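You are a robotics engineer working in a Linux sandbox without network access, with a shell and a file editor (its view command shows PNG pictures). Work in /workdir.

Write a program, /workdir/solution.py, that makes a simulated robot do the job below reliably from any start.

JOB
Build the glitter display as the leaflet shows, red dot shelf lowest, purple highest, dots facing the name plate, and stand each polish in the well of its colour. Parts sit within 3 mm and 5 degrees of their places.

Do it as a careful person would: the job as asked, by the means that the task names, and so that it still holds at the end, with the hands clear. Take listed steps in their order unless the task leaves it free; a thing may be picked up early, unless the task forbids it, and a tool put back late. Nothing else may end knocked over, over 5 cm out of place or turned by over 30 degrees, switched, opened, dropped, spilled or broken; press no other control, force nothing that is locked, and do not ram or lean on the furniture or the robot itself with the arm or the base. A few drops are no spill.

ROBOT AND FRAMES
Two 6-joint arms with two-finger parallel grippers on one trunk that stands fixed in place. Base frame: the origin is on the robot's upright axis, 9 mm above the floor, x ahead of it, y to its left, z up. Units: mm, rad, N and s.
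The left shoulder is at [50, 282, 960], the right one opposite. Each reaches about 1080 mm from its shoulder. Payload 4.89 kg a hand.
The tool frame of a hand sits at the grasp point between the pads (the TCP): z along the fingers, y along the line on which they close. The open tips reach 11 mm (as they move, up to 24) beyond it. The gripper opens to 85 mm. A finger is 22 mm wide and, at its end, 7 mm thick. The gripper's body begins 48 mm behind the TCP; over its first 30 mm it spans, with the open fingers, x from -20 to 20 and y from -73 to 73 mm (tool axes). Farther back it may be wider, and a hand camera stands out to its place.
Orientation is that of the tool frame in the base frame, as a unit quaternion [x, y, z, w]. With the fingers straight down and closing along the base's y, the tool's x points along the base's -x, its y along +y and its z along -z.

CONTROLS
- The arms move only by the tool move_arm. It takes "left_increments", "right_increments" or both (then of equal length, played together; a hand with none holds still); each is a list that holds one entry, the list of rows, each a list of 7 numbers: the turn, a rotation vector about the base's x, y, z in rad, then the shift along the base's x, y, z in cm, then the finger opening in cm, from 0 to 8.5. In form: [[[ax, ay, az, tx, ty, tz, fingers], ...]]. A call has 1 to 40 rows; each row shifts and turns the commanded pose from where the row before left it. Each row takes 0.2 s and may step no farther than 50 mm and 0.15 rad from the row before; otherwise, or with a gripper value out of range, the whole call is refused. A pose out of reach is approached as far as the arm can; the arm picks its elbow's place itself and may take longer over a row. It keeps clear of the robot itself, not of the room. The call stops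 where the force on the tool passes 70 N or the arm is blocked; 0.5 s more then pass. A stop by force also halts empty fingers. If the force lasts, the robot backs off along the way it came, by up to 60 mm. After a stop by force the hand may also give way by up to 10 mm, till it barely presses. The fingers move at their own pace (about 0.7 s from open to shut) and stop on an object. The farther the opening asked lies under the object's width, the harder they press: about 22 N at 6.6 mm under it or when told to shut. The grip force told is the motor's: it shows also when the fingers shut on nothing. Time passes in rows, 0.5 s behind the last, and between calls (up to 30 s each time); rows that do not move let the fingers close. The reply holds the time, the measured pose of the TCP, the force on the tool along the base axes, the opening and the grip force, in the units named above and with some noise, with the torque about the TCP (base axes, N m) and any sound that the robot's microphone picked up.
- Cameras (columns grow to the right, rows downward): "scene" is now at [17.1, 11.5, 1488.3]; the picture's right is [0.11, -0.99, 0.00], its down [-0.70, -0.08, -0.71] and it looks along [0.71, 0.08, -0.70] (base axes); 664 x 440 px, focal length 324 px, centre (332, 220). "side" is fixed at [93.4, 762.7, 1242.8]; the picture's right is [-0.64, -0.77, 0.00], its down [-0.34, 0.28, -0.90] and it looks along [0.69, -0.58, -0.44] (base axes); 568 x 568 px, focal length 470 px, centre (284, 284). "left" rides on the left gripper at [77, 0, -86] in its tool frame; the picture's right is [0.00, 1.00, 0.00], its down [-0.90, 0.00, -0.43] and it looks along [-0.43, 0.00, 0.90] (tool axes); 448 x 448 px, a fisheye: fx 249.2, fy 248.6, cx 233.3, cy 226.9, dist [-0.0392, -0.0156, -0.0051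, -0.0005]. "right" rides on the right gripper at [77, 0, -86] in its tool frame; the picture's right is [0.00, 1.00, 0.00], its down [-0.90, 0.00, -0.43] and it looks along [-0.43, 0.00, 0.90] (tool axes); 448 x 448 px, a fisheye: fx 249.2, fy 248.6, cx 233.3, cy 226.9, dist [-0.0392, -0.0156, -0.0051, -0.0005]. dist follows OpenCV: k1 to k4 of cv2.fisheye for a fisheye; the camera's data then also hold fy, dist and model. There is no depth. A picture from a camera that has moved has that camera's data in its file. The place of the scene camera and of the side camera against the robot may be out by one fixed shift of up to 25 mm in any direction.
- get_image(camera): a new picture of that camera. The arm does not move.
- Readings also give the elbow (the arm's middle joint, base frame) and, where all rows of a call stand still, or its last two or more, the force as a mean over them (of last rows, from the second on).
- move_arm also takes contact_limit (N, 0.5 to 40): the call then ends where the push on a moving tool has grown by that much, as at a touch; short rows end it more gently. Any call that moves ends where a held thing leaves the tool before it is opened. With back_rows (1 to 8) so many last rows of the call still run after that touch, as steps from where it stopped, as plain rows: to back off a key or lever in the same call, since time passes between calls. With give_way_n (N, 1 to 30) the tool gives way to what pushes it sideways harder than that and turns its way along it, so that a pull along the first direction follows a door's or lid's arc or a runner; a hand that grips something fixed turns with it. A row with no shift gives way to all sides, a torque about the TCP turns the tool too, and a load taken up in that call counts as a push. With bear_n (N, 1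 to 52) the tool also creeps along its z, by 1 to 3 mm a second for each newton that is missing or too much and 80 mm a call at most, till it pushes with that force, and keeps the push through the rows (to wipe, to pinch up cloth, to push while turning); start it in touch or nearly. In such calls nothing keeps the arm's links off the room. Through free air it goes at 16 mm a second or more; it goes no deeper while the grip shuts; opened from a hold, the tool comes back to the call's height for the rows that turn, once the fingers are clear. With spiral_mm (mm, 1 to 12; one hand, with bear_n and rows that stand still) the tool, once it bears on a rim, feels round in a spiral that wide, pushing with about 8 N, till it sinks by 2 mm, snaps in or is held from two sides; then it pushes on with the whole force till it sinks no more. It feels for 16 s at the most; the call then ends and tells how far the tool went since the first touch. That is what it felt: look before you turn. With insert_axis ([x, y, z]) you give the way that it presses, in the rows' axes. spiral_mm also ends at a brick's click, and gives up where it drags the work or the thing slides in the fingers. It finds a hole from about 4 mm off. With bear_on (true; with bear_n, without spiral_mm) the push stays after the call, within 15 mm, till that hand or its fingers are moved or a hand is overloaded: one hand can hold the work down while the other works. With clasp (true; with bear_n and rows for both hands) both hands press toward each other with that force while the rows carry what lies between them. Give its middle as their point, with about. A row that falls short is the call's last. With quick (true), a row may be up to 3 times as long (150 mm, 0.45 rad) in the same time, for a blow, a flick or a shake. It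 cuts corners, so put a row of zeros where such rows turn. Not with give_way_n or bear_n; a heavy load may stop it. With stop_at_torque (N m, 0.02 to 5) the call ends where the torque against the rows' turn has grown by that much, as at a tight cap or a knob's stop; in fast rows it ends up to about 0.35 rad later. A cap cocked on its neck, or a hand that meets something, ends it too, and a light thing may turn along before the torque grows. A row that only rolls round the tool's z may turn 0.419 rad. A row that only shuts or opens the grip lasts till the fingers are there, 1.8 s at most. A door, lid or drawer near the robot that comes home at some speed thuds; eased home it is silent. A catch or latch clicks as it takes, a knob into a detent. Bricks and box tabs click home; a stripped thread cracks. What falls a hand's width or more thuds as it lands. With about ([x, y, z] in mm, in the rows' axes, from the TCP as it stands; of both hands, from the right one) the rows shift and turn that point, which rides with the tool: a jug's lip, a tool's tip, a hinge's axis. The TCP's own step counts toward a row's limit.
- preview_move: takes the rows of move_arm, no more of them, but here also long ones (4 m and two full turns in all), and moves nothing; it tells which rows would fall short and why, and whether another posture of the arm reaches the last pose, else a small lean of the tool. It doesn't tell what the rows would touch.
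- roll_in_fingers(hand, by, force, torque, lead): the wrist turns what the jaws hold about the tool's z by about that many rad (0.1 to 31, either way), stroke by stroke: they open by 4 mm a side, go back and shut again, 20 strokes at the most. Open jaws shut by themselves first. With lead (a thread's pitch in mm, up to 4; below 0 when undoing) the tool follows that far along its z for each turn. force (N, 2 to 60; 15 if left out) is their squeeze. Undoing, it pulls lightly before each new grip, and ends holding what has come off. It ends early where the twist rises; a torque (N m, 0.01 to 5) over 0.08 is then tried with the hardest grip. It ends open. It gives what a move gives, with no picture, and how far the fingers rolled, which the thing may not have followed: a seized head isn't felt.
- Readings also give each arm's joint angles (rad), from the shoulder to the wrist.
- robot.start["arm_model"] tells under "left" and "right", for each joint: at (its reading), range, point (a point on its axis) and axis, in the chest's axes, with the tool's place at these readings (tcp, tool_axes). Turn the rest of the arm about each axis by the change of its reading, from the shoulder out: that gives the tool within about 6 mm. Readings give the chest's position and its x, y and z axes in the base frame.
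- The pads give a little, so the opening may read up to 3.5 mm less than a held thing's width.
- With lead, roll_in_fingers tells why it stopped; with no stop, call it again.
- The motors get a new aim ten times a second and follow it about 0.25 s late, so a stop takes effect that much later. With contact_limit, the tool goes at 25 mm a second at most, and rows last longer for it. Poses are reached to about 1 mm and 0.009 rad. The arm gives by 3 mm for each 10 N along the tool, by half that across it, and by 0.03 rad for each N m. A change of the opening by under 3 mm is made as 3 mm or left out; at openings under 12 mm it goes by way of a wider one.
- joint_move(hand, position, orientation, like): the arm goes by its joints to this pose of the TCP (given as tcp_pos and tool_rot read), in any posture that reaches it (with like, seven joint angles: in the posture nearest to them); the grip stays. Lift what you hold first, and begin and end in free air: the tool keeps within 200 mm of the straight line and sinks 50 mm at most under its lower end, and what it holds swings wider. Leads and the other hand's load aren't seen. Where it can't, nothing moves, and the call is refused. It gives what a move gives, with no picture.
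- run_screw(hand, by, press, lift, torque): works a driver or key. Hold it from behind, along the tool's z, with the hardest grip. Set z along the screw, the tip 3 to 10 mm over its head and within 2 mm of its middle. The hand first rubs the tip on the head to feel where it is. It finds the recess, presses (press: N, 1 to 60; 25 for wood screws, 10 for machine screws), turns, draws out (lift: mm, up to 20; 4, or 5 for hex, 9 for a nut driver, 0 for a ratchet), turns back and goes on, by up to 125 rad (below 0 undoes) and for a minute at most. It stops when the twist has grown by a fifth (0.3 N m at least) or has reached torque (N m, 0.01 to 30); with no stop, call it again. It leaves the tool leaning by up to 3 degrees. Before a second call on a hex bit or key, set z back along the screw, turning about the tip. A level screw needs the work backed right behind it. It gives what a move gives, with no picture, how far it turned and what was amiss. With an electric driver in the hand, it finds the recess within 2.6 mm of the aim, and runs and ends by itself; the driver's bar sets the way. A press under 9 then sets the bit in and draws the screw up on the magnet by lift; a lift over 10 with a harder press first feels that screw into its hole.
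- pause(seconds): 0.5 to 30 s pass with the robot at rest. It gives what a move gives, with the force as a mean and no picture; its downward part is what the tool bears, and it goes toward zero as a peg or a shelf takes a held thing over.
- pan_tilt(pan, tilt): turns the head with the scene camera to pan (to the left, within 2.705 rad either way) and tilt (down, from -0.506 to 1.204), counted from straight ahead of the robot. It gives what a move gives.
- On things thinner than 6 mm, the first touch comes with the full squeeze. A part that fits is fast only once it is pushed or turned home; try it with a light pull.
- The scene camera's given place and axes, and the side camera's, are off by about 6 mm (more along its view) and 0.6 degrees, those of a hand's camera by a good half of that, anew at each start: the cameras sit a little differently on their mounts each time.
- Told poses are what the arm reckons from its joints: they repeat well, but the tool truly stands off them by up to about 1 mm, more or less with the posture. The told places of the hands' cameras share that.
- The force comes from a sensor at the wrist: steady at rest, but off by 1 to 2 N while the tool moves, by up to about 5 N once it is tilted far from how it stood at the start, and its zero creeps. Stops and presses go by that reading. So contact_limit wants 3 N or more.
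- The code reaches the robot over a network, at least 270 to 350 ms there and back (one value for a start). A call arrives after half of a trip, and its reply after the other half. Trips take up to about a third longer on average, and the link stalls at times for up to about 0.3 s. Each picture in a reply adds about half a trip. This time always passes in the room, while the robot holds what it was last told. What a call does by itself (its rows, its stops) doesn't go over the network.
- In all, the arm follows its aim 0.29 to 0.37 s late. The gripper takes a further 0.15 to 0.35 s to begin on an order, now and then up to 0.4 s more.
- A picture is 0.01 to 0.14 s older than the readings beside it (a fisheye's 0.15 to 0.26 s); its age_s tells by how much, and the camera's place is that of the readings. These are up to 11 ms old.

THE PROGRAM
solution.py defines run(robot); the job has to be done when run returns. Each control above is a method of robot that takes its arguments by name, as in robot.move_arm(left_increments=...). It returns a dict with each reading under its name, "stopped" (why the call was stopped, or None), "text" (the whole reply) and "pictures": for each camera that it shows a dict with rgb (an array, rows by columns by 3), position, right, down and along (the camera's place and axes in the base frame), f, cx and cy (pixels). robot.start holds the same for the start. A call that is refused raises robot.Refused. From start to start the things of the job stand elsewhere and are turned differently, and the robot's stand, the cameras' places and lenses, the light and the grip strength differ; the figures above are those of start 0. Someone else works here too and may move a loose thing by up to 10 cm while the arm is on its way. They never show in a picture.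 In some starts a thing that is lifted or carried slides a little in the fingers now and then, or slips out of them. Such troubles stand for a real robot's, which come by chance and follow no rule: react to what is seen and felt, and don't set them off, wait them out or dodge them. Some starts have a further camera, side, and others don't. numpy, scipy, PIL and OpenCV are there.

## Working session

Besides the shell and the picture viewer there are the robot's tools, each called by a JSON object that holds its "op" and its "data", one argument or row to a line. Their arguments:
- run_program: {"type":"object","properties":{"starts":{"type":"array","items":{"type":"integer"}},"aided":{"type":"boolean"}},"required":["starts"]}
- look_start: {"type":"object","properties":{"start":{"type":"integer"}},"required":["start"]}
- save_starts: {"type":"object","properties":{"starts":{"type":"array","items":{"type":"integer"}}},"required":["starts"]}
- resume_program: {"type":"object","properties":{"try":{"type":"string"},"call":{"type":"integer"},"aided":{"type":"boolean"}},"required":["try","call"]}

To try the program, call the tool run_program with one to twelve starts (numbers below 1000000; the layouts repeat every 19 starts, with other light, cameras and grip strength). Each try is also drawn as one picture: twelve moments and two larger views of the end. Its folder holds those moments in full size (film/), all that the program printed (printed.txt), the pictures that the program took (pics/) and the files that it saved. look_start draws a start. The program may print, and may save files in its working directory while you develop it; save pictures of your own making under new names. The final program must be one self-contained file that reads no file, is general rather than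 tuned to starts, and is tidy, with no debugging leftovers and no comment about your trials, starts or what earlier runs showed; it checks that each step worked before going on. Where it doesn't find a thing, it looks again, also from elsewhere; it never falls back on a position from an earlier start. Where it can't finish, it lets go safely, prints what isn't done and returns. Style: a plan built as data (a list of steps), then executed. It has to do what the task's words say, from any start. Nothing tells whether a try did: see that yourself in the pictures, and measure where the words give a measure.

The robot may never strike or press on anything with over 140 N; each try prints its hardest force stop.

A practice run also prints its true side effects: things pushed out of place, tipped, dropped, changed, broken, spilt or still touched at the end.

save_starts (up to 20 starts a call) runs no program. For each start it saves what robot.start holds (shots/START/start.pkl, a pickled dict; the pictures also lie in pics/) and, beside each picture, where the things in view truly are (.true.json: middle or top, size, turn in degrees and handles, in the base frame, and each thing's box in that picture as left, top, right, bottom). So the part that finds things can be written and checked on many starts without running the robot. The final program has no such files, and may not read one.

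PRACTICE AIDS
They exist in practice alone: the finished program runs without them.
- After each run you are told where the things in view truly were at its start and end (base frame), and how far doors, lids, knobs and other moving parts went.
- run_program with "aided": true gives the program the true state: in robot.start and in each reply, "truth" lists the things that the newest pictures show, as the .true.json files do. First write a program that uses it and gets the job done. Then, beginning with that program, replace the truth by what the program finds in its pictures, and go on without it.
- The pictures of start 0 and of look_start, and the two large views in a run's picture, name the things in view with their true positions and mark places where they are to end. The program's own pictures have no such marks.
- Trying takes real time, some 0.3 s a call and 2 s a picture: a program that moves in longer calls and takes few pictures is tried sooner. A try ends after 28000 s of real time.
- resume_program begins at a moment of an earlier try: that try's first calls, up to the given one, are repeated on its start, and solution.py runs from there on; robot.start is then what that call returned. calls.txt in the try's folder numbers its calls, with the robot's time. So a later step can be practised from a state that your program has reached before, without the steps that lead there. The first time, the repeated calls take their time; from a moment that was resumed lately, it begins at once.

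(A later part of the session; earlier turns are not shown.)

{"op": "run_program", "data": {
  "starts": [40,43,44,47,49,52,54,55,56],
  "aided": true
}}

```text
start 40: the program ran to its end; ended at 1623 s after 574 calls; force stops 0; side effects: none; picture: runs/013_start40/film.png
truly, at the start (base frame, mm): display plinth middle [833.0, 8.0, 761.0], turned -95.0 degrees; stepped cheek middle [857.0, -172.0, 795.0], turned -99.0 degrees; stepped cheek middle [835.0, -218.0, 795.0], turned -88.0 degrees; name plate middle [658.0, 5.0, 765.0], turned 48.0 degrees; ruby red glitter nail polish middle [830.0, -463.0, 776.0], turned -177.0 degrees; frost silver glitter nail polish middle [901.0, -299.0, 776.0], turned -120.0 degrees; deep navy glitter nail polish middle [994.0, -227.0, 776.0], turned -72.0 degrees; red dot shelf middle [843.0, 291.0, 758.0], turned -5.0 degrees; old gold glitter nail polish middle [980.0, -150.0, 776.0], turned -57.0 degrees; fern green glitter nail polish middle [700.0, -306.0, 776.0], turned -6.0 degrees; rose pink glitter nail polish middle [957.0, -410.0, 776.0], turned -56.0 degrees; coal black glitter nail polish middle [641.0, -272.0, 776.0], turned -13.0 degrees; gold dot shelf middle [764.0, 220.0, 758.0], turned 173.0 degrees; grape purple glitter nail polish middle [752.0, -348.0, 776.0], turned -166.0 degrees; blaze orange glitter nail polish middle [698.0, -251.0, 776.0], turned -175.0 degrees; lagoon teal glitter nail polish middle [663.0, -162.0, 776.0], turned 129.0 degrees
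truly, at the end (base frame, mm): display plinth middle [829.0, 9.0, 761.0], turned -95.0 degrees; stepped cheek middle [834.0, -106.0, 809.0], turned -95.0 degrees; stepped cheek middle [854.0, 121.0, 809.0], turned -95.0 degrees; name plate middle [748.0, 16.0, 779.0], turned 85.0 degrees; ruby red glitter nail polish middle [801.0, 65.0, 818.0], turned -137.0 degrees; frost silver glitter nail polish middle [795.0, 12.0, 818.0], turned -110.0 degrees; deep navy glitter nail polish middle [792.0, -41.0, 818.0], turned -63.0 degrees; red dot shelf middle [795.0, 12.0, 794.0], turned -95.0 degrees; old gold glitter nail polish middle [851.0, 88.0, 846.0], turned -47.0 degrees; fern green glitter nail polish middle [847.0, 33.0, 846.0], turned 20.0 degrees; rose pink glitter nail polish middle [842.0, -19.0, 846.0], turned -31.0 degrees; coal black glitter nail polish middle [837.0, -73.0, 846.0], turned 44.0 degrees; gold dot shelf middle [844.0, 8.0, 822.0], turned -95.0 degrees; grape purple glitter nail polish middle [899.0, 57.0, 874.0], turned -141.0 degrees; blaze orange glitter nail polish middle [894.0, 4.0, 874.0], turned 166.0 degrees; lagoon teal glitter nail polish middle [890.0, -50.0, 874.0], turned 139.0 degrees

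start 43: the program ran to its end; ended at 3379 s after 1153 calls; force stops 0; side effects: gr red on the floor; gr red/cap on the floor; gr black/cap on the floor; gr black broken; gr black/cap was pushed out of place; gr red/cap was dropped, not set down; picture: runs/013_start43/film.png
truly, at the start (base frame, mm): display plinth middle [906.0, 175.0, 754.0], turned -176.0 degrees; stepped cheek middle [837.0, -48.0, 789.0], turned -94.0 degrees; stepped cheek middle [896.0, -100.0, 789.0], turned -90.0 degrees; name plate middle [814.0, -264.0, 758.0], turned 72.0 degrees; ruby red glitter nail polish middle [634.0, -130.0, 770.0], turned 154.0 degrees; frost silver glitter nail polish middle [1021.0, -139.0, 770.0], turned -91.0 degrees; deep navy glitter nail polish middle [754.0, -235.0, 770.0], turned -148.0 degrees; red dot shelf middle [887.0, 421.0, 751.0], turned -3.0 degrees; old gold glitter nail polish middle [872.0, -257.0, 770.0], turned 158.0 degrees; fern green glitter nail polish middle [898.0, -178.0, 770.0], turned -171.0 degrees; rose pink glitter nail polish middle [834.0, 3.0, 770.0], turned 66.0 degrees; coal black glitter nail polish middle [653.0, -35.0, 770.0], turned 70.0 degrees; gold dot shelf middle [879.0, 344.0, 751.0], turned -1.0 degrees; grape purple glitter nail polish middle [814.0, -374.0, 770.0], turned -110.0 degrees; blaze orange glitter nail polish middle [697.0, 159.0, 770.0], turned -124.0 degrees; lagoon teal glitter nail polish middle [922.0, -340.0, 770.0], turned -7.0 degrees
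truly, at the end (base frame, mm): display plinth middle [904.0, 173.0, 754.0], turned -176.0 degrees; stepped cheek middle [1019.0, 167.0, 803.0], turned -176.0 degrees; stepped cheek middle [792.0, 150.0, 803.0], turned -176.0 degrees; name plate middle [898.0, 254.0, 772.0], turned 4.0 degrees; ruby red glitter nail polish middle [730.0, -97.0, 20.0], turned 136.0 degrees; frost silver glitter nail polish middle [902.0, 208.0, 812.0], turned -40.0 degrees; deep navy glitter nail polish middle [848.0, 202.0, 812.0], turned -110.0 degrees; red dot shelf middle [902.0, 208.0, 787.0], turned -176.0 degrees; old gold glitter nail polish middle [987.0, 163.0, 840.0], turned 132.0 degrees; fern green glitter nail polish middle [933.0, 160.0, 840.0], turned 79.0 degrees; rose pink glitter nail polish middle [879.0, 156.0, 840.0], turned 25.0 degrees; coal black glitter nail polish middle [-6912.0, -10339.0, -59974.0], turned 15.0 degrees; gold dot shelf middle [905.0, 159.0, 815.0], turned -176.0 degrees; grape purple glitter nail polish middle [963.0, 113.0, 868.0], turned 113.0 degrees; blaze orange glitter nail polish middle [910.0, 108.0, 868.0], turned -163.0 degrees; lagoon teal glitter nail polish middle [856.0, 105.0, 868.0], turned -50.0 degrees

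start 44: the program ran to its end; ended at 1511 s after 540 calls; force stops 0; side effects: gr pink/cap was dropped, not set down; picture: runs/013_start44/film.png
truly, at the start (base frame, mm): display plinth middle [836.0, 39.0, 749.0], turned -92.0 degrees; stepped cheek middle [903.0, -133.0, 783.0], turned -97.0 degrees; stepped cheek middle [860.0, -234.0, 783.0], turned -79.0 degrees; name plate middle [625.0, 89.0, 753.0], turned -119.0 degrees; ruby red glitter nail polish middle [685.0, -286.0, 765.0], turned 145.0 degrees; frost silver glitter nail polish middle [619.0, -406.0, 765.0], turned -23.0 degrees; deep navy glitter nail polish middle [689.0, -110.0, 765.0], turned -37.0 degrees; red dot shelf middle [892.0, 508.0, 746.0], turned -178.0 degrees; old gold glitter nail polish middle [932.0, -336.0, 765.0], turned -15.0 degrees; fern green glitter nail polish middle [1019.0, -156.0, 765.0], turned -7.0 degrees; rose pink glitter nail polish middle [637.0, -173.0, 765.0], turned 88.0 degrees; coal black glitter nail polish middle [913.0, -430.0, 765.0], turned -91.0 degrees; gold dot shelf middle [799.0, 243.0, 746.0], turned 175.0 degrees; grape purple glitter nail polish middle [751.0, -224.0, 765.0], turned -84.0 degrees; blaze orange glitter nail polish middle [1048.0, -352.0, 765.0], turned -96.0 degrees; lagoon teal glitter nail polish middle [791.0, -318.0, 765.0], turned -75.0 degrees
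truly, at the end (base frame, mm): display plinth middle [836.0, 38.0, 749.0], turned -92.0 degrees; stepped cheek middle [855.0, 151.0, 797.0], turned -92.0 degrees; stepped cheek middle [847.0, -76.0, 797.0], turned -92.0 degrees; name plate middle [754.0, 41.0, 767.0], turned -92.0 degrees; ruby red glitter nail polish middle [804.0, 93.0, 807.0], turned 80.0 degrees; frost silver glitter nail polish middle [801.0, 40.0, 807.0], turned 20.0 degrees; deep navy glitter nail polish middle [799.0, -14.0, 807.0], turned -24.0 degrees; red dot shelf middle [801.0, 39.0, 782.0], turned -92.0 degrees; old gold glitter nail polish middle [853.0, 119.0, 835.0], turned 13.0 degrees; fern green glitter nail polish middle [851.0, 65.0, 835.0], turned 7.0 degrees; rose pink glitter nail polish middle [849.0, 12.0, 835.0], turned 15.0 degrees; coal black glitter nail polish middle [847.0, -42.0, 835.0], turned -63.0 degrees; gold dot shelf middle [851.0, 38.0, 810.0], turned -92.0 degrees; grape purple glitter nail polish middle [903.0, 91.0, 863.0], turned -28.0 degrees; blaze orange glitter nail polish middle [901.0, 37.0, 863.0], turned -24.0 degrees; lagoon teal glitter nail polish middle [900.0, -18.0, 863.0], turned 50.0 degrees

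start 47: the program ran to its end; ended at 1472 s after 524 calls; force stops 0; side effects: gr teal/cap was dropped, not set down; gr black/cap was dropped, not set down; picture: runs/013_start47/film.png
truly, at the start (base frame, mm): display plinth middle [812.0, 211.0, 756.0], turned -85.0 degrees; stepped cheek middle [875.0, 42.0, 791.0], turned -79.0 degrees; stepped cheek middle [855.0, -25.0, 791.0], turned -79.0 degrees; name plate middle [659.0, 130.0, 760.0], turned 123.0 degrees; ruby red glitter nail polish middle [994.0, -243.0, 772.0], turned 151.0 degrees; frost silver glitter nail polish middle [587.0, 142.0, 772.0], turned -85.0 degrees; deep navy glitter nail polish middle [890.0, -121.0, 772.0], turned 175.0 degrees; red dot shelf middle [772.0, 491.0, 753.0], turned 5.0 degrees; old gold glitter nail polish middle [819.0, -119.0, 772.0], turned 42.0 degrees; fern green glitter nail polish middle [647.0, -130.0, 772.0], turned 70.0 degrees; rose pink glitter nail polish middle [750.0, -246.0, 772.0], turned -58.0 degrees; coal black glitter nail polish middle [713.0, 14.0, 772.0], turned 69.0 degrees; gold dot shelf middle [809.0, 417.0, 753.0], turned -172.0 degrees; grape purple glitter nail polish middle [858.0, -212.0, 772.0], turned -30.0 degrees; blaze orange glitter nail polish middle [978.0, 149.0, 772.0], turned 163.0 degrees; lagoon teal glitter nail polish middle [639.0, -33.0, 772.0], turned -26.0 degrees
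truly, at the end (base frame, mm): display plinth middle [812.0, 211.0, 756.0], turned -85.0 degrees; stepped cheek middle [837.0, 99.0, 805.0], turned -85.0 degrees; stepped cheek middle [816.0, 326.0, 805.0], turned -85.0 degrees; name plate middle [730.0, 203.0, 774.0], turned 96.0 degrees; ruby red glitter nail polish middle [772.0, 262.0, 814.0], turned -173.0 degrees; frost silver glitter nail polish middle [777.0, 207.0, 814.0], turned -81.0 degrees; deep navy glitter nail polish middle [783.0, 153.0, 814.0], turned -165.0 degrees; red dot shelf middle [776.0, 208.0, 789.0], turned -85.0 degrees; old gold glitter nail polish middle [820.0, 293.0, 842.0], turned 77.0 degrees; fern green glitter nail polish middle [824.0, 239.0, 842.0], turned 90.0 degrees; rose pink glitter nail polish middle [830.0, 185.0, 842.0], turned -23.0 degrees; coal black glitter nail polish middle [833.0, 132.0, 842.0], turned -74.0 degrees; gold dot shelf middle [827.0, 213.0, 817.0], turned -85.0 degrees; grape purple glitter nail polish middle [872.0, 270.0, 870.0], turned 21.0 degrees; blaze orange glitter nail polish middle [876.0, 217.0, 870.0], turned 93.0 degrees; lagoon teal glitter nail polish middle [881.0, 164.0, 870.0], turned 139.0 degrees

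start 49: the program ran to its end; ended at 1766 s after 622 calls; force stops 0; side effects: none; picture: runs/013_start49/film.png
truly, at the start (base frame, mm): display plinth middle [934.0, 143.0, 755.0], turned -14.0 degrees; stepped cheek middle [974.0, -58.0, 789.0], turned -111.0 degrees; stepped cheek middle [854.0, -106.0, 789.0], turned -96.0 degrees; name plate middle [705.0, 19.0, 759.0], turned 52.0 degrees; ruby red glitter nail polish middle [677.0, -165.0, 771.0], turned 58.0 degrees; frost silver glitter nail polish middle [795.0, -162.0, 771.0], turned -32.0 degrees; deep navy glitter nail polish middle [708.0, -237.0, 771.0], turned 122.0 degrees; red dot shelf middle [929.0, 367.0, 752.0], turned -8.0 degrees; old gold glitter nail polish middle [927.0, -197.0, 771.0], turned 58.0 degrees; fern green glitter nail polish middle [825.0, -34.0, 771.0], turned 127.0 degrees; rose pink glitter nail polish middle [855.0, -190.0, 771.0], turned -82.0 degrees; coal black glitter nail polish middle [796.0, -271.0, 771.0], turned -152.0 degrees; gold dot shelf middle [736.0, 218.0, 752.0], turned 80.0 degrees; grape purple glitter nail polish middle [788.0, -381.0, 771.0], turned 117.0 degrees; blaze orange glitter nail polish middle [950.0, -267.0, 771.0], turned -109.0 degrees; lagoon teal glitter nail polish middle [1058.0, -293.0, 771.0], turned 80.0 degrees
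truly, at the end (base frame, mm): display plinth middle [932.0, 141.0, 755.0], turned -13.0 degrees; stepped cheek middle [825.0, 183.0, 803.0], turned -13.0 degrees; stepped cheek middle [1047.0, 130.0, 803.0], turned -13.0 degrees; name plate middle [914.0, 62.0, 773.0], turned -13.0 degrees; ruby red glitter nail polish middle [872.0, 122.0, 813.0], turned 135.0 degrees; frost silver glitter nail polish middle [925.0, 109.0, 813.0], turned 30.0 degrees; deep navy glitter nail polish middle [977.0, 97.0, 813.0], turned -173.0 degrees; red dot shelf middle [924.0, 108.0, 788.0], turned -13.0 degrees; old gold glitter nail polish middle [857.0, 175.0, 841.0], turned 149.0 degrees; fern green glitter nail polish middle [909.0, 163.0, 841.0], turned 11.0 degrees; rose pink glitter nail polish middle [962.0, 151.0, 841.0], turned -20.0 degrees; coal black glitter nail polish middle [1014.0, 138.0, 841.0], turned -106.0 degrees; gold dot shelf middle [936.0, 157.0, 816.0], turned -13.0 degrees; grape purple glitter nail polish middle [894.0, 218.0, 869.0], turned 44.0 degrees; blaze orange glitter nail polish middle [947.0, 205.0, 869.0], turned -166.0 degrees; lagoon teal glitter nail polish middle [999.0, 192.0, 869.0], turned 111.0 degrees

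start 52: the program ran to its end; ended at 1721 s after 649 calls; force stops 0; side effects: none; picture: runs/013_start52/film.png
truly, at the start (base frame, mm): display plinth middle [800.0, 63.0, 754.0], turned -82.0 degrees; stepped cheek middle [851.0, -102.0, 789.0], turned -87.0 degrees; stepped cheek middle [896.0, -140.0, 789.0], turned -81.0 degrees; name plate middle [684.0, -164.0, 758.0], turned -3.0 degrees; ruby red glitter nail polish middle [1065.0, -292.0, 770.0], turned 76.0 degrees; frost silver glitter nail polish middle [994.0, -299.0, 770.0], turned 11.0 degrees; deep navy glitter nail polish middle [931.0, -227.0, 770.0], turned -114.0 degrees; red dot shelf middle [752.0, 352.0, 751.0], turned -4.0 degrees; old gold glitter nail polish middle [981.0, -81.0, 770.0], turned 101.0 degrees; fern green glitter nail polish middle [672.0, -368.0, 770.0], turned -111.0 degrees; rose pink glitter nail polish middle [1081.0, -169.0, 770.0], turned 5.0 degrees; coal black glitter nail polish middle [792.0, -250.0, 770.0], turned -146.0 degrees; gold dot shelf middle [808.0, 262.0, 751.0], turned 1.0 degrees; grape purple glitter nail polish middle [629.0, 65.0, 770.0], turned -106.0 degrees; blaze orange glitter nail polish middle [702.0, -258.0, 770.0], turned 81.0 degrees; lagoon teal glitter nail polish middle [837.0, -392.0, 770.0], turned -172.0 degrees
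truly, at the end (base frame, mm): display plinth middle [800.0, 63.0, 754.0], turned -82.0 degrees; stepped cheek middle [800.0, 179.0, 803.0], turned -82.0 degrees; stepped cheek middle [831.0, -47.0, 803.0], turned -82.0 degrees; name plate middle [719.0, 52.0, 772.0], turned -82.0 degrees; ruby red glitter nail polish middle [759.0, 112.0, 812.0], turned 100.0 degrees; frost silver glitter nail polish middle [767.0, 59.0, 812.0], turned 34.0 degrees; deep navy glitter nail polish middle [773.0, 6.0, 812.0], turned -91.0 degrees; red dot shelf middle [766.0, 59.0, 787.0], turned -82.0 degrees; old gold glitter nail polish middle [1078.0, -67.0, 760.0], turned 98.0 degrees; fern green glitter nail polish middle [812.0, 92.0, 840.0], turned -172.0 degrees; rose pink glitter nail polish middle [819.0, 40.0, 840.0], turned 28.0 degrees; coal black glitter nail polish middle [827.0, -14.0, 840.0], turned -123.0 degrees; gold dot shelf middle [815.0, 66.0, 815.0], turned -82.0 degrees; grape purple glitter nail polish middle [857.0, 126.0, 868.0], turned -98.0 degrees; blaze orange glitter nail polish middle [865.0, 73.0, 868.0], turned 104.0 degrees; lagoon teal glitter nail polish middle [871.0, 20.0, 868.0], turned -112.0 degrees

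start 54: the program ran to its end; ended at 1922 s after 724 calls; force stops 0; side effects: none; picture: runs/013_start54/film.png
truly, at the start (base frame, mm): display plinth middle [895.0, 1.0, 742.0], turned 154.0 degrees; stepped cheek middle [894.0, -197.0, 777.0], turned -98.0 degrees; stepped cheek middle [880.0, -235.0, 777.0], turned -96.0 degrees; name plate middle [664.0, -219.0, 746.0], turned -113.0 degrees; ruby red glitter nail polish middle [997.0, -411.0, 758.0], turned -7.0 degrees; frost silver glitter nail polish middle [914.0, -388.0, 758.0], turned -92.0 degrees; deep navy glitter nail polish middle [763.0, -374.0, 758.0], turned 160.0 degrees; red dot shelf middle [822.0, 272.0, 739.0], turned -6.0 degrees; old gold glitter nail polish middle [890.0, -488.0, 758.0], turned -107.0 degrees; fern green glitter nail polish middle [665.0, -370.0, 758.0], turned 33.0 degrees; rose pink glitter nail polish middle [809.0, -298.0, 758.0], turned -170.0 degrees; coal black glitter nail polish middle [737.0, -312.0, 758.0], turned -110.0 degrees; gold dot shelf middle [793.0, 202.0, 739.0], turned -4.0 degrees; grape purple glitter nail polish middle [747.0, -194.0, 758.0], turned -9.0 degrees; blaze orange glitter nail polish middle [667.0, -53.0, 758.0], turned 27.0 degrees; lagoon teal glitter nail polish middle [725.0, -488.0, 758.0], turned -7.0 degrees
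truly, at the end (base frame, mm): display plinth middle [895.0, 1.0, 742.0], turned 154.0 degrees; stepped cheek middle [787.0, 38.0, 791.0], turned 154.0 degrees; stepped cheek middle [992.0, -63.0, 791.0], turned 154.0 degrees; name plate middle [931.0, 74.0, 760.0], turned -26.0 degrees; ruby red glitter nail polish middle [960.0, 8.0, 800.0], turned -46.0 degrees; frost silver glitter nail polish middle [912.0, 31.0, 800.0], turned -133.0 degrees; deep navy glitter nail polish middle [863.0, 54.0, 800.0], turned 42.0 degrees; red dot shelf middle [912.0, 31.0, 775.0], turned 154.0 degrees; old gold glitter nail polish middle [962.0, -50.0, 828.0], turned -58.0 degrees; fern green glitter nail polish middle [914.0, -25.0, 828.0], turned 138.0 degrees; rose pink glitter nail polish middle [865.0, -1.0, 828.0], turned -135.0 degrees; coal black glitter nail polish middle [817.0, 22.0, 828.0], turned -61.0 degrees; gold dot shelf middle [889.0, -13.0, 803.0], turned 154.0 degrees; grape purple glitter nail polish middle [916.0, -82.0, 856.0], turned 103.0 degrees; blaze orange glitter nail polish middle [867.0, -58.0, 856.0], turned 32.0 degrees; lagoon teal glitter nail polish middle [819.0, -35.0, 856.0], turned -16.0 degrees

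start 55: the program ran to its end; ended at 1595 s after 542 calls; force stops 0; side effects: gr green/cap was dropped, not set down; picture: runs/013_start55/film.png
truly, at the start (base frame, mm): display plinth middle [855.0, 73.0, 754.0], turned -173.0 degrees; stepped cheek middle [825.0, -115.0, 788.0], turned -71.0 degrees; stepped cheek middle [914.0, -188.0, 788.0], turned -93.0 degrees; name plate middle [669.0, -17.0, 758.0], turned -91.0 degrees; ruby red glitter nail polish middle [1092.0, -288.0, 769.0], turned -156.0 degrees; frost silver glitter nail polish middle [661.0, -167.0, 769.0], turned -143.0 degrees; deep navy glitter nail polish middle [1051.0, -212.0, 769.0], turned -99.0 degrees; red dot shelf middle [803.0, 355.0, 751.0], turned -10.0 degrees; old gold glitter nail polish middle [725.0, -281.0, 769.0], turned 36.0 degrees; fern green glitter nail polish middle [762.0, -204.0, 769.0], turned 142.0 degrees; rose pink glitter nail polish middle [755.0, -366.0, 769.0], turned -73.0 degrees; coal black glitter nail polish middle [953.0, -347.0, 769.0], turned -102.0 degrees; gold dot shelf middle [881.0, 262.0, 751.0], turned 1.0 degrees; grape purple glitter nail polish middle [642.0, -290.0, 769.0], turned 129.0 degrees; blaze orange glitter nail polish middle [993.0, -109.0, 769.0], turned 69.0 degrees; lagoon teal glitter nail polish middle [857.0, -316.0, 769.0], turned -134.0 degrees
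truly, at the end (base frame, mm): display plinth middle [853.0, 76.0, 754.0], turned -173.0 degrees; stepped cheek middle [742.0, 47.0, 802.0], turned -173.0 degrees; stepped cheek middle [969.0, 74.0, 802.0], turned -173.0 degrees; name plate middle [843.0, 158.0, 772.0], turned -173.0 degrees; ruby red glitter nail polish middle [902.0, 117.0, 811.0], turned -180.0 degrees; frost silver glitter nail polish middle [848.0, 110.0, 811.0], turned -166.0 degrees; deep navy glitter nail polish middle [795.0, 103.0, 811.0], turned -176.0 degrees; red dot shelf middle [849.0, 110.0, 787.0], turned -173.0 degrees; old gold glitter nail polish middle [935.0, 70.0, 839.0], turned 42.0 degrees; fern green glitter nail polish middle [882.0, 64.0, 839.0], turned -21.0 degrees; rose pink glitter nail polish middle [828.0, 57.0, 839.0], turned -51.0 degrees; coal black glitter nail polish middle [774.0, 51.0, 839.0], turned -18.0 degrees; gold dot shelf middle [856.0, 60.0, 815.0], turned -173.0 degrees; grape purple glitter nail polish middle [915.0, 17.0, 867.0], turned 151.0 degrees; blaze orange glitter nail polish middle [860.0, 11.0, 867.0], turned 76.0 degrees; lagoon teal glitter nail polish middle [808.0, 5.0, 867.0], turned -111.0 degrees

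start 56: the program ran to its end; ended at 1989 s after 681 calls; force stops 0; side effects: gr blue/cap was dropped, not set down; picture: runs/013_start56/film.png
truly, at the start (base frame, mm): display plinth middle [878.0, 184.0, 758.0], turned 171.0 degrees; stepped cheek middle [891.0, -86.0, 793.0], turned -119.0 degrees; stepped cheek middle [862.0, -165.0, 793.0], turned -89.0 degrees; name plate middle [687.0, 187.0, 762.0], turned 110.0 degrees; ruby red glitter nail polish middle [870.0, -354.0, 774.0], turned -102.0 degrees; frost silver glitter nail polish middle [581.0, -233.0, 774.0], turned 39.0 degrees; deep navy glitter nail polish middle [696.0, -68.0, 774.0], turned 108.0 degrees; red dot shelf middle [918.0, 372.0, 755.0], turned 5.0 degrees; old gold glitter nail polish middle [931.0, -227.0, 774.0], turned -174.0 degrees; fern green glitter nail polish middle [728.0, -145.0, 774.0], turned 99.0 degrees; rose pink glitter nail polish middle [659.0, -330.0, 774.0], turned 83.0 degrees; coal black glitter nail polish middle [641.0, -226.0, 774.0], turned -7.0 degrees; gold dot shelf middle [617.0, 124.0, 755.0], turned 88.0 degrees; grape purple glitter nail polish middle [627.0, -133.0, 774.0], turned -11.0 degrees; blaze orange glitter nail polish middle [855.0, -264.0, 774.0], turned -23.0 degrees; lagoon teal glitter nail polish middle [705.0, -244.0, 774.0], turned 180.0 degrees
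truly, at the end (base frame, mm): display plinth middle [878.0, 184.0, 758.0], turned 171.0 degrees; stepped cheek middle [988.0, 152.0, 807.0], turned 171.0 degrees; stepped cheek middle [763.0, 187.0, 807.0], turned 171.0 degrees; name plate middle [891.0, 265.0, 776.0], turned -9.0 degrees; ruby red glitter nail polish middle [936.0, 210.0, 816.0], turned -105.0 degrees; frost silver glitter nail polish middle [883.0, 220.0, 816.0], turned -12.0 degrees; deep navy glitter nail polish middle [829.0, 228.0, 816.0], turned 128.0 degrees; red dot shelf middle [883.0, 219.0, 791.0], turned 171.0 degrees; old gold glitter nail polish middle [955.0, 156.0, 844.0], turned 178.0 degrees; fern green glitter nail polish middle [902.0, 166.0, 844.0], turned 60.0 degrees; rose pink glitter nail polish middle [849.0, 173.0, 844.0], turned 74.0 degrees; coal black glitter nail polish middle [796.0, 182.0, 844.0], turned 30.0 degrees; gold dot shelf middle [875.0, 170.0, 819.0], turned 171.0 degrees; grape purple glitter nail polish middle [921.0, 112.0, 872.0], turned 11.0 degrees; blaze orange glitter nail polish middle [868.0, 120.0, 872.0], turned -128.0 degrees; lagoon teal glitter nail polish middle [814.0, 129.0, 872.0], turned -144.0 degrees
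```

```bash
cd /workdir && ls && wc -l src/* && cat ev2.sh && bash ev2.sh 013 170 | head -200
```

```text
allplan.sh
build.py
cal0.py
cal1.py
calls.py
colstat.py
core.py
data.py
dev.py
ed.py
ev.sh
ev2.sh
events.py
exp_head.py
exp_ins.py
fakesim.py
handstat.py
instat.py
mc.py
mont.py
movestat.py
pick.py
pics
replay.py
runs
runviews.py
scorestat.py
shots
slidestat.py
slips.py
solution.py
spir.py
src
src_old
start0
stat10.py
survey_views.py
t_det.py
t_end.py
t_first.py
t_flip.py
t_hand.py
t_hand2.py
t_ident.py
t_low.py
t_mem.py
t_plan.py
t_plate.py
t_sag.py
t_sag2.py
t_seat.py
t_views.py
tail.py
tail_drop.py
truthlib.py
vis0.py
   82 src/1_geometry.py
  264 src/2_shapes.py
   38 src/3_hand.py
  285 src/4_vision.py
  221 src/5_scene.py
  129 src/6_arm.py
  251 src/7_planner.py
  277 src/8_job.py
   64 src/9_plan.py
 1611 total
for d in /workdir/runs/$1_start*; do echo -n "== ${d##*start}: "; grep -v -E "^[0-9]+ (cmp|last|grip|hand|insert|spiral|seated|cocked|MOVE|ident) |slipped out|refound.*True False" $d/notes.txt | sed -E 's/Trying to seat the //; s/ polish//g; s/ dot shelf/-shelf/g; s/(DROP [a-z -]+) [0-9] ([0-9]+).*/\1 \2/; s/ seen .*//' | uniq | cut -c1-80 | tr '\n' '|' | cut -c1-${2:-900}; echo; grep -E "seated.*tilt([4-9]|[0-9][0-9])" $d/notes.txt | tail -2; done
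== 40: 39 DROP left cheek 105|left cheek: the fingers met something on their way down|left cheek: the left cheek is not where it was|110 DROP right cheek 60|152 SLID red-shelf 5

== 43: 76 DROP right cheek 59|purple-shelf: the fingers did not get hold of it|192 DROP teal 110|231 DROP orange 124|270 DROP purple 74|341 DROP black 99|354 refound black False

== 44: 132 DROP teal 90|188 DROP orange 110|243 DROP purple 95|302 DROP pink 119|443 DROP red 40|500 DROP name plate 80|The display is built.|

== 47: 40 DROP left cheek 129|116 DROP gold-shelf 110|156 DROP purple-shelf 54|195 DROP teal 120|283 DROP black 124|444 DROP name plate 79|name plate: the name plate is not wher

== 49: 96 DROP red-shelf 150|119 SLID red-shelf 5.5|137 DROP gold-shelf 150|231 DROP orange 119|355 DROP green 90|412 DROP gold 39|487 DROP navy 119|579 DROP name plate 60|The d

== 52: 40 SLID left cheek 7.4|58 DROP right cheek 60|120 DROP red-shelf 139|176 DROP gold-shelf 150|216 DROP purple-shelf 140|256 DROP teal 40|396 DROP green 69|409 LOST name pl

== 54: 58 DROP right cheek 59|100 DROP red-shelf 69|162 DROP gold-shelf 60|202 DROP purple-shelf 39|purple-shelf: it does not sit in the fingers as it should|327 LOST name plate

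== 55: 77 DROP red-shelf 59|153 DROP purple-shelf 44|247 DROP black 70|303 DROP green 194|377 DROP navy 145|455 DROP name plate 111|name plate: the name plate is not where it wa

== 56: gold-shelf: the fingers met something on their way down|gold-shelf: the gold-shelf is not where it was|173 DROP gold-shelf 110|248 DROP orange 39|261 LOST red|422 DROP na
```

```bash
cd /workdir && bash ev2.sh 013 1500
```

```text
== 40: 39 DROP left cheek 105|left cheek: the fingers met something on their way down|left cheek: the left cheek is not where it was|110 DROP right cheek 60|152 SLID red-shelf 5.9|188 DROP purple-shelf 39|267 DROP orange 170|339 DROP black 40|480 DROP name plate 79|The display is built.|

== 43: 76 DROP right cheek 59|purple-shelf: the fingers did not get hold of it|192 DROP teal 110|231 DROP orange 124|270 DROP purple 74|341 DROP black 99|354 refound black False False|black: the black is not to be seen|417 refound black False False|black: the black is not to be seen|481 refound black False False|black: the black is not to be seen|545 refound black False False|black: the black is not to be seen|627 DROP green 94|735 DROP silver 39|silver: the fingers did not get hold of it|825 DROP red 69|838 refound red False False|red: the red is not to be seen|901 refound red False False|red: the red is not to be seen|965 refound red False False|red: the red is not to be seen|1029 refound red False False|red: the red is not to be seen|1094 DROP name plate 40|Not done: seat the black; seat the red|

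== 44: 132 DROP teal 90|188 DROP orange 110|243 DROP purple 95|302 DROP pink 119|443 DROP red 40|500 DROP name plate 80|The display is built.|

== 47: 40 DROP left cheek 129|116 DROP gold-shelf 110|156 DROP purple-shelf 54|195 DROP teal 120|283 DROP black 124|444 DROP name plate 79|name plate: the name plate is not where it was|The display is built.|

== 49: 96 DROP red-shelf 150|119 SLID red-shelf 5.5|137 DROP gold-shelf 150|231 DROP orange 119|355 DROP green 90|412 DROP gold 39|487 DROP navy 119|579 DROP name plate 60|The display is built.|

== 52: 40 SLID left cheek 7.4|58 DROP right cheek 60|120 DROP red-shelf 139|176 DROP gold-shelf 150|216 DROP purple-shelf 140|256 DROP teal 40|396 DROP green 69|409 LOST name plate|green: the fingers did not get hold of it|427 LOST name plate|437 DROP name plate 165|450 LOST green|494 DROP gold 194|gold: no way was found to move the gold|Not done: seat the gold|

== 54: 58 DROP right cheek 59|100 DROP red-shelf 69|162 DROP gold-shelf 60|202 DROP purple-shelf 39|purple-shelf: it does not sit in the fingers as it should|327 LOST name plate|385 DROP pink 119|457 DROP green 39|565 DROP red 40|637 DROP name plate 159|name plate: the name plate is not where it was|The display is built.|

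== 55: 77 DROP red-shelf 59|153 DROP purple-shelf 44|247 DROP black 70|303 DROP green 194|377 DROP navy 145|455 DROP name plate 111|name plate: the name plate is not where it was|The display is built.|

== 56: gold-shelf: the fingers met something on their way down|gold-shelf: the gold-shelf is not where it was|173 DROP gold-shelf 110|248 DROP orange 39|261 LOST red|422 DROP navy 195|494 DROP silver 45|586 DROP name plate 189|The display is built.|
```

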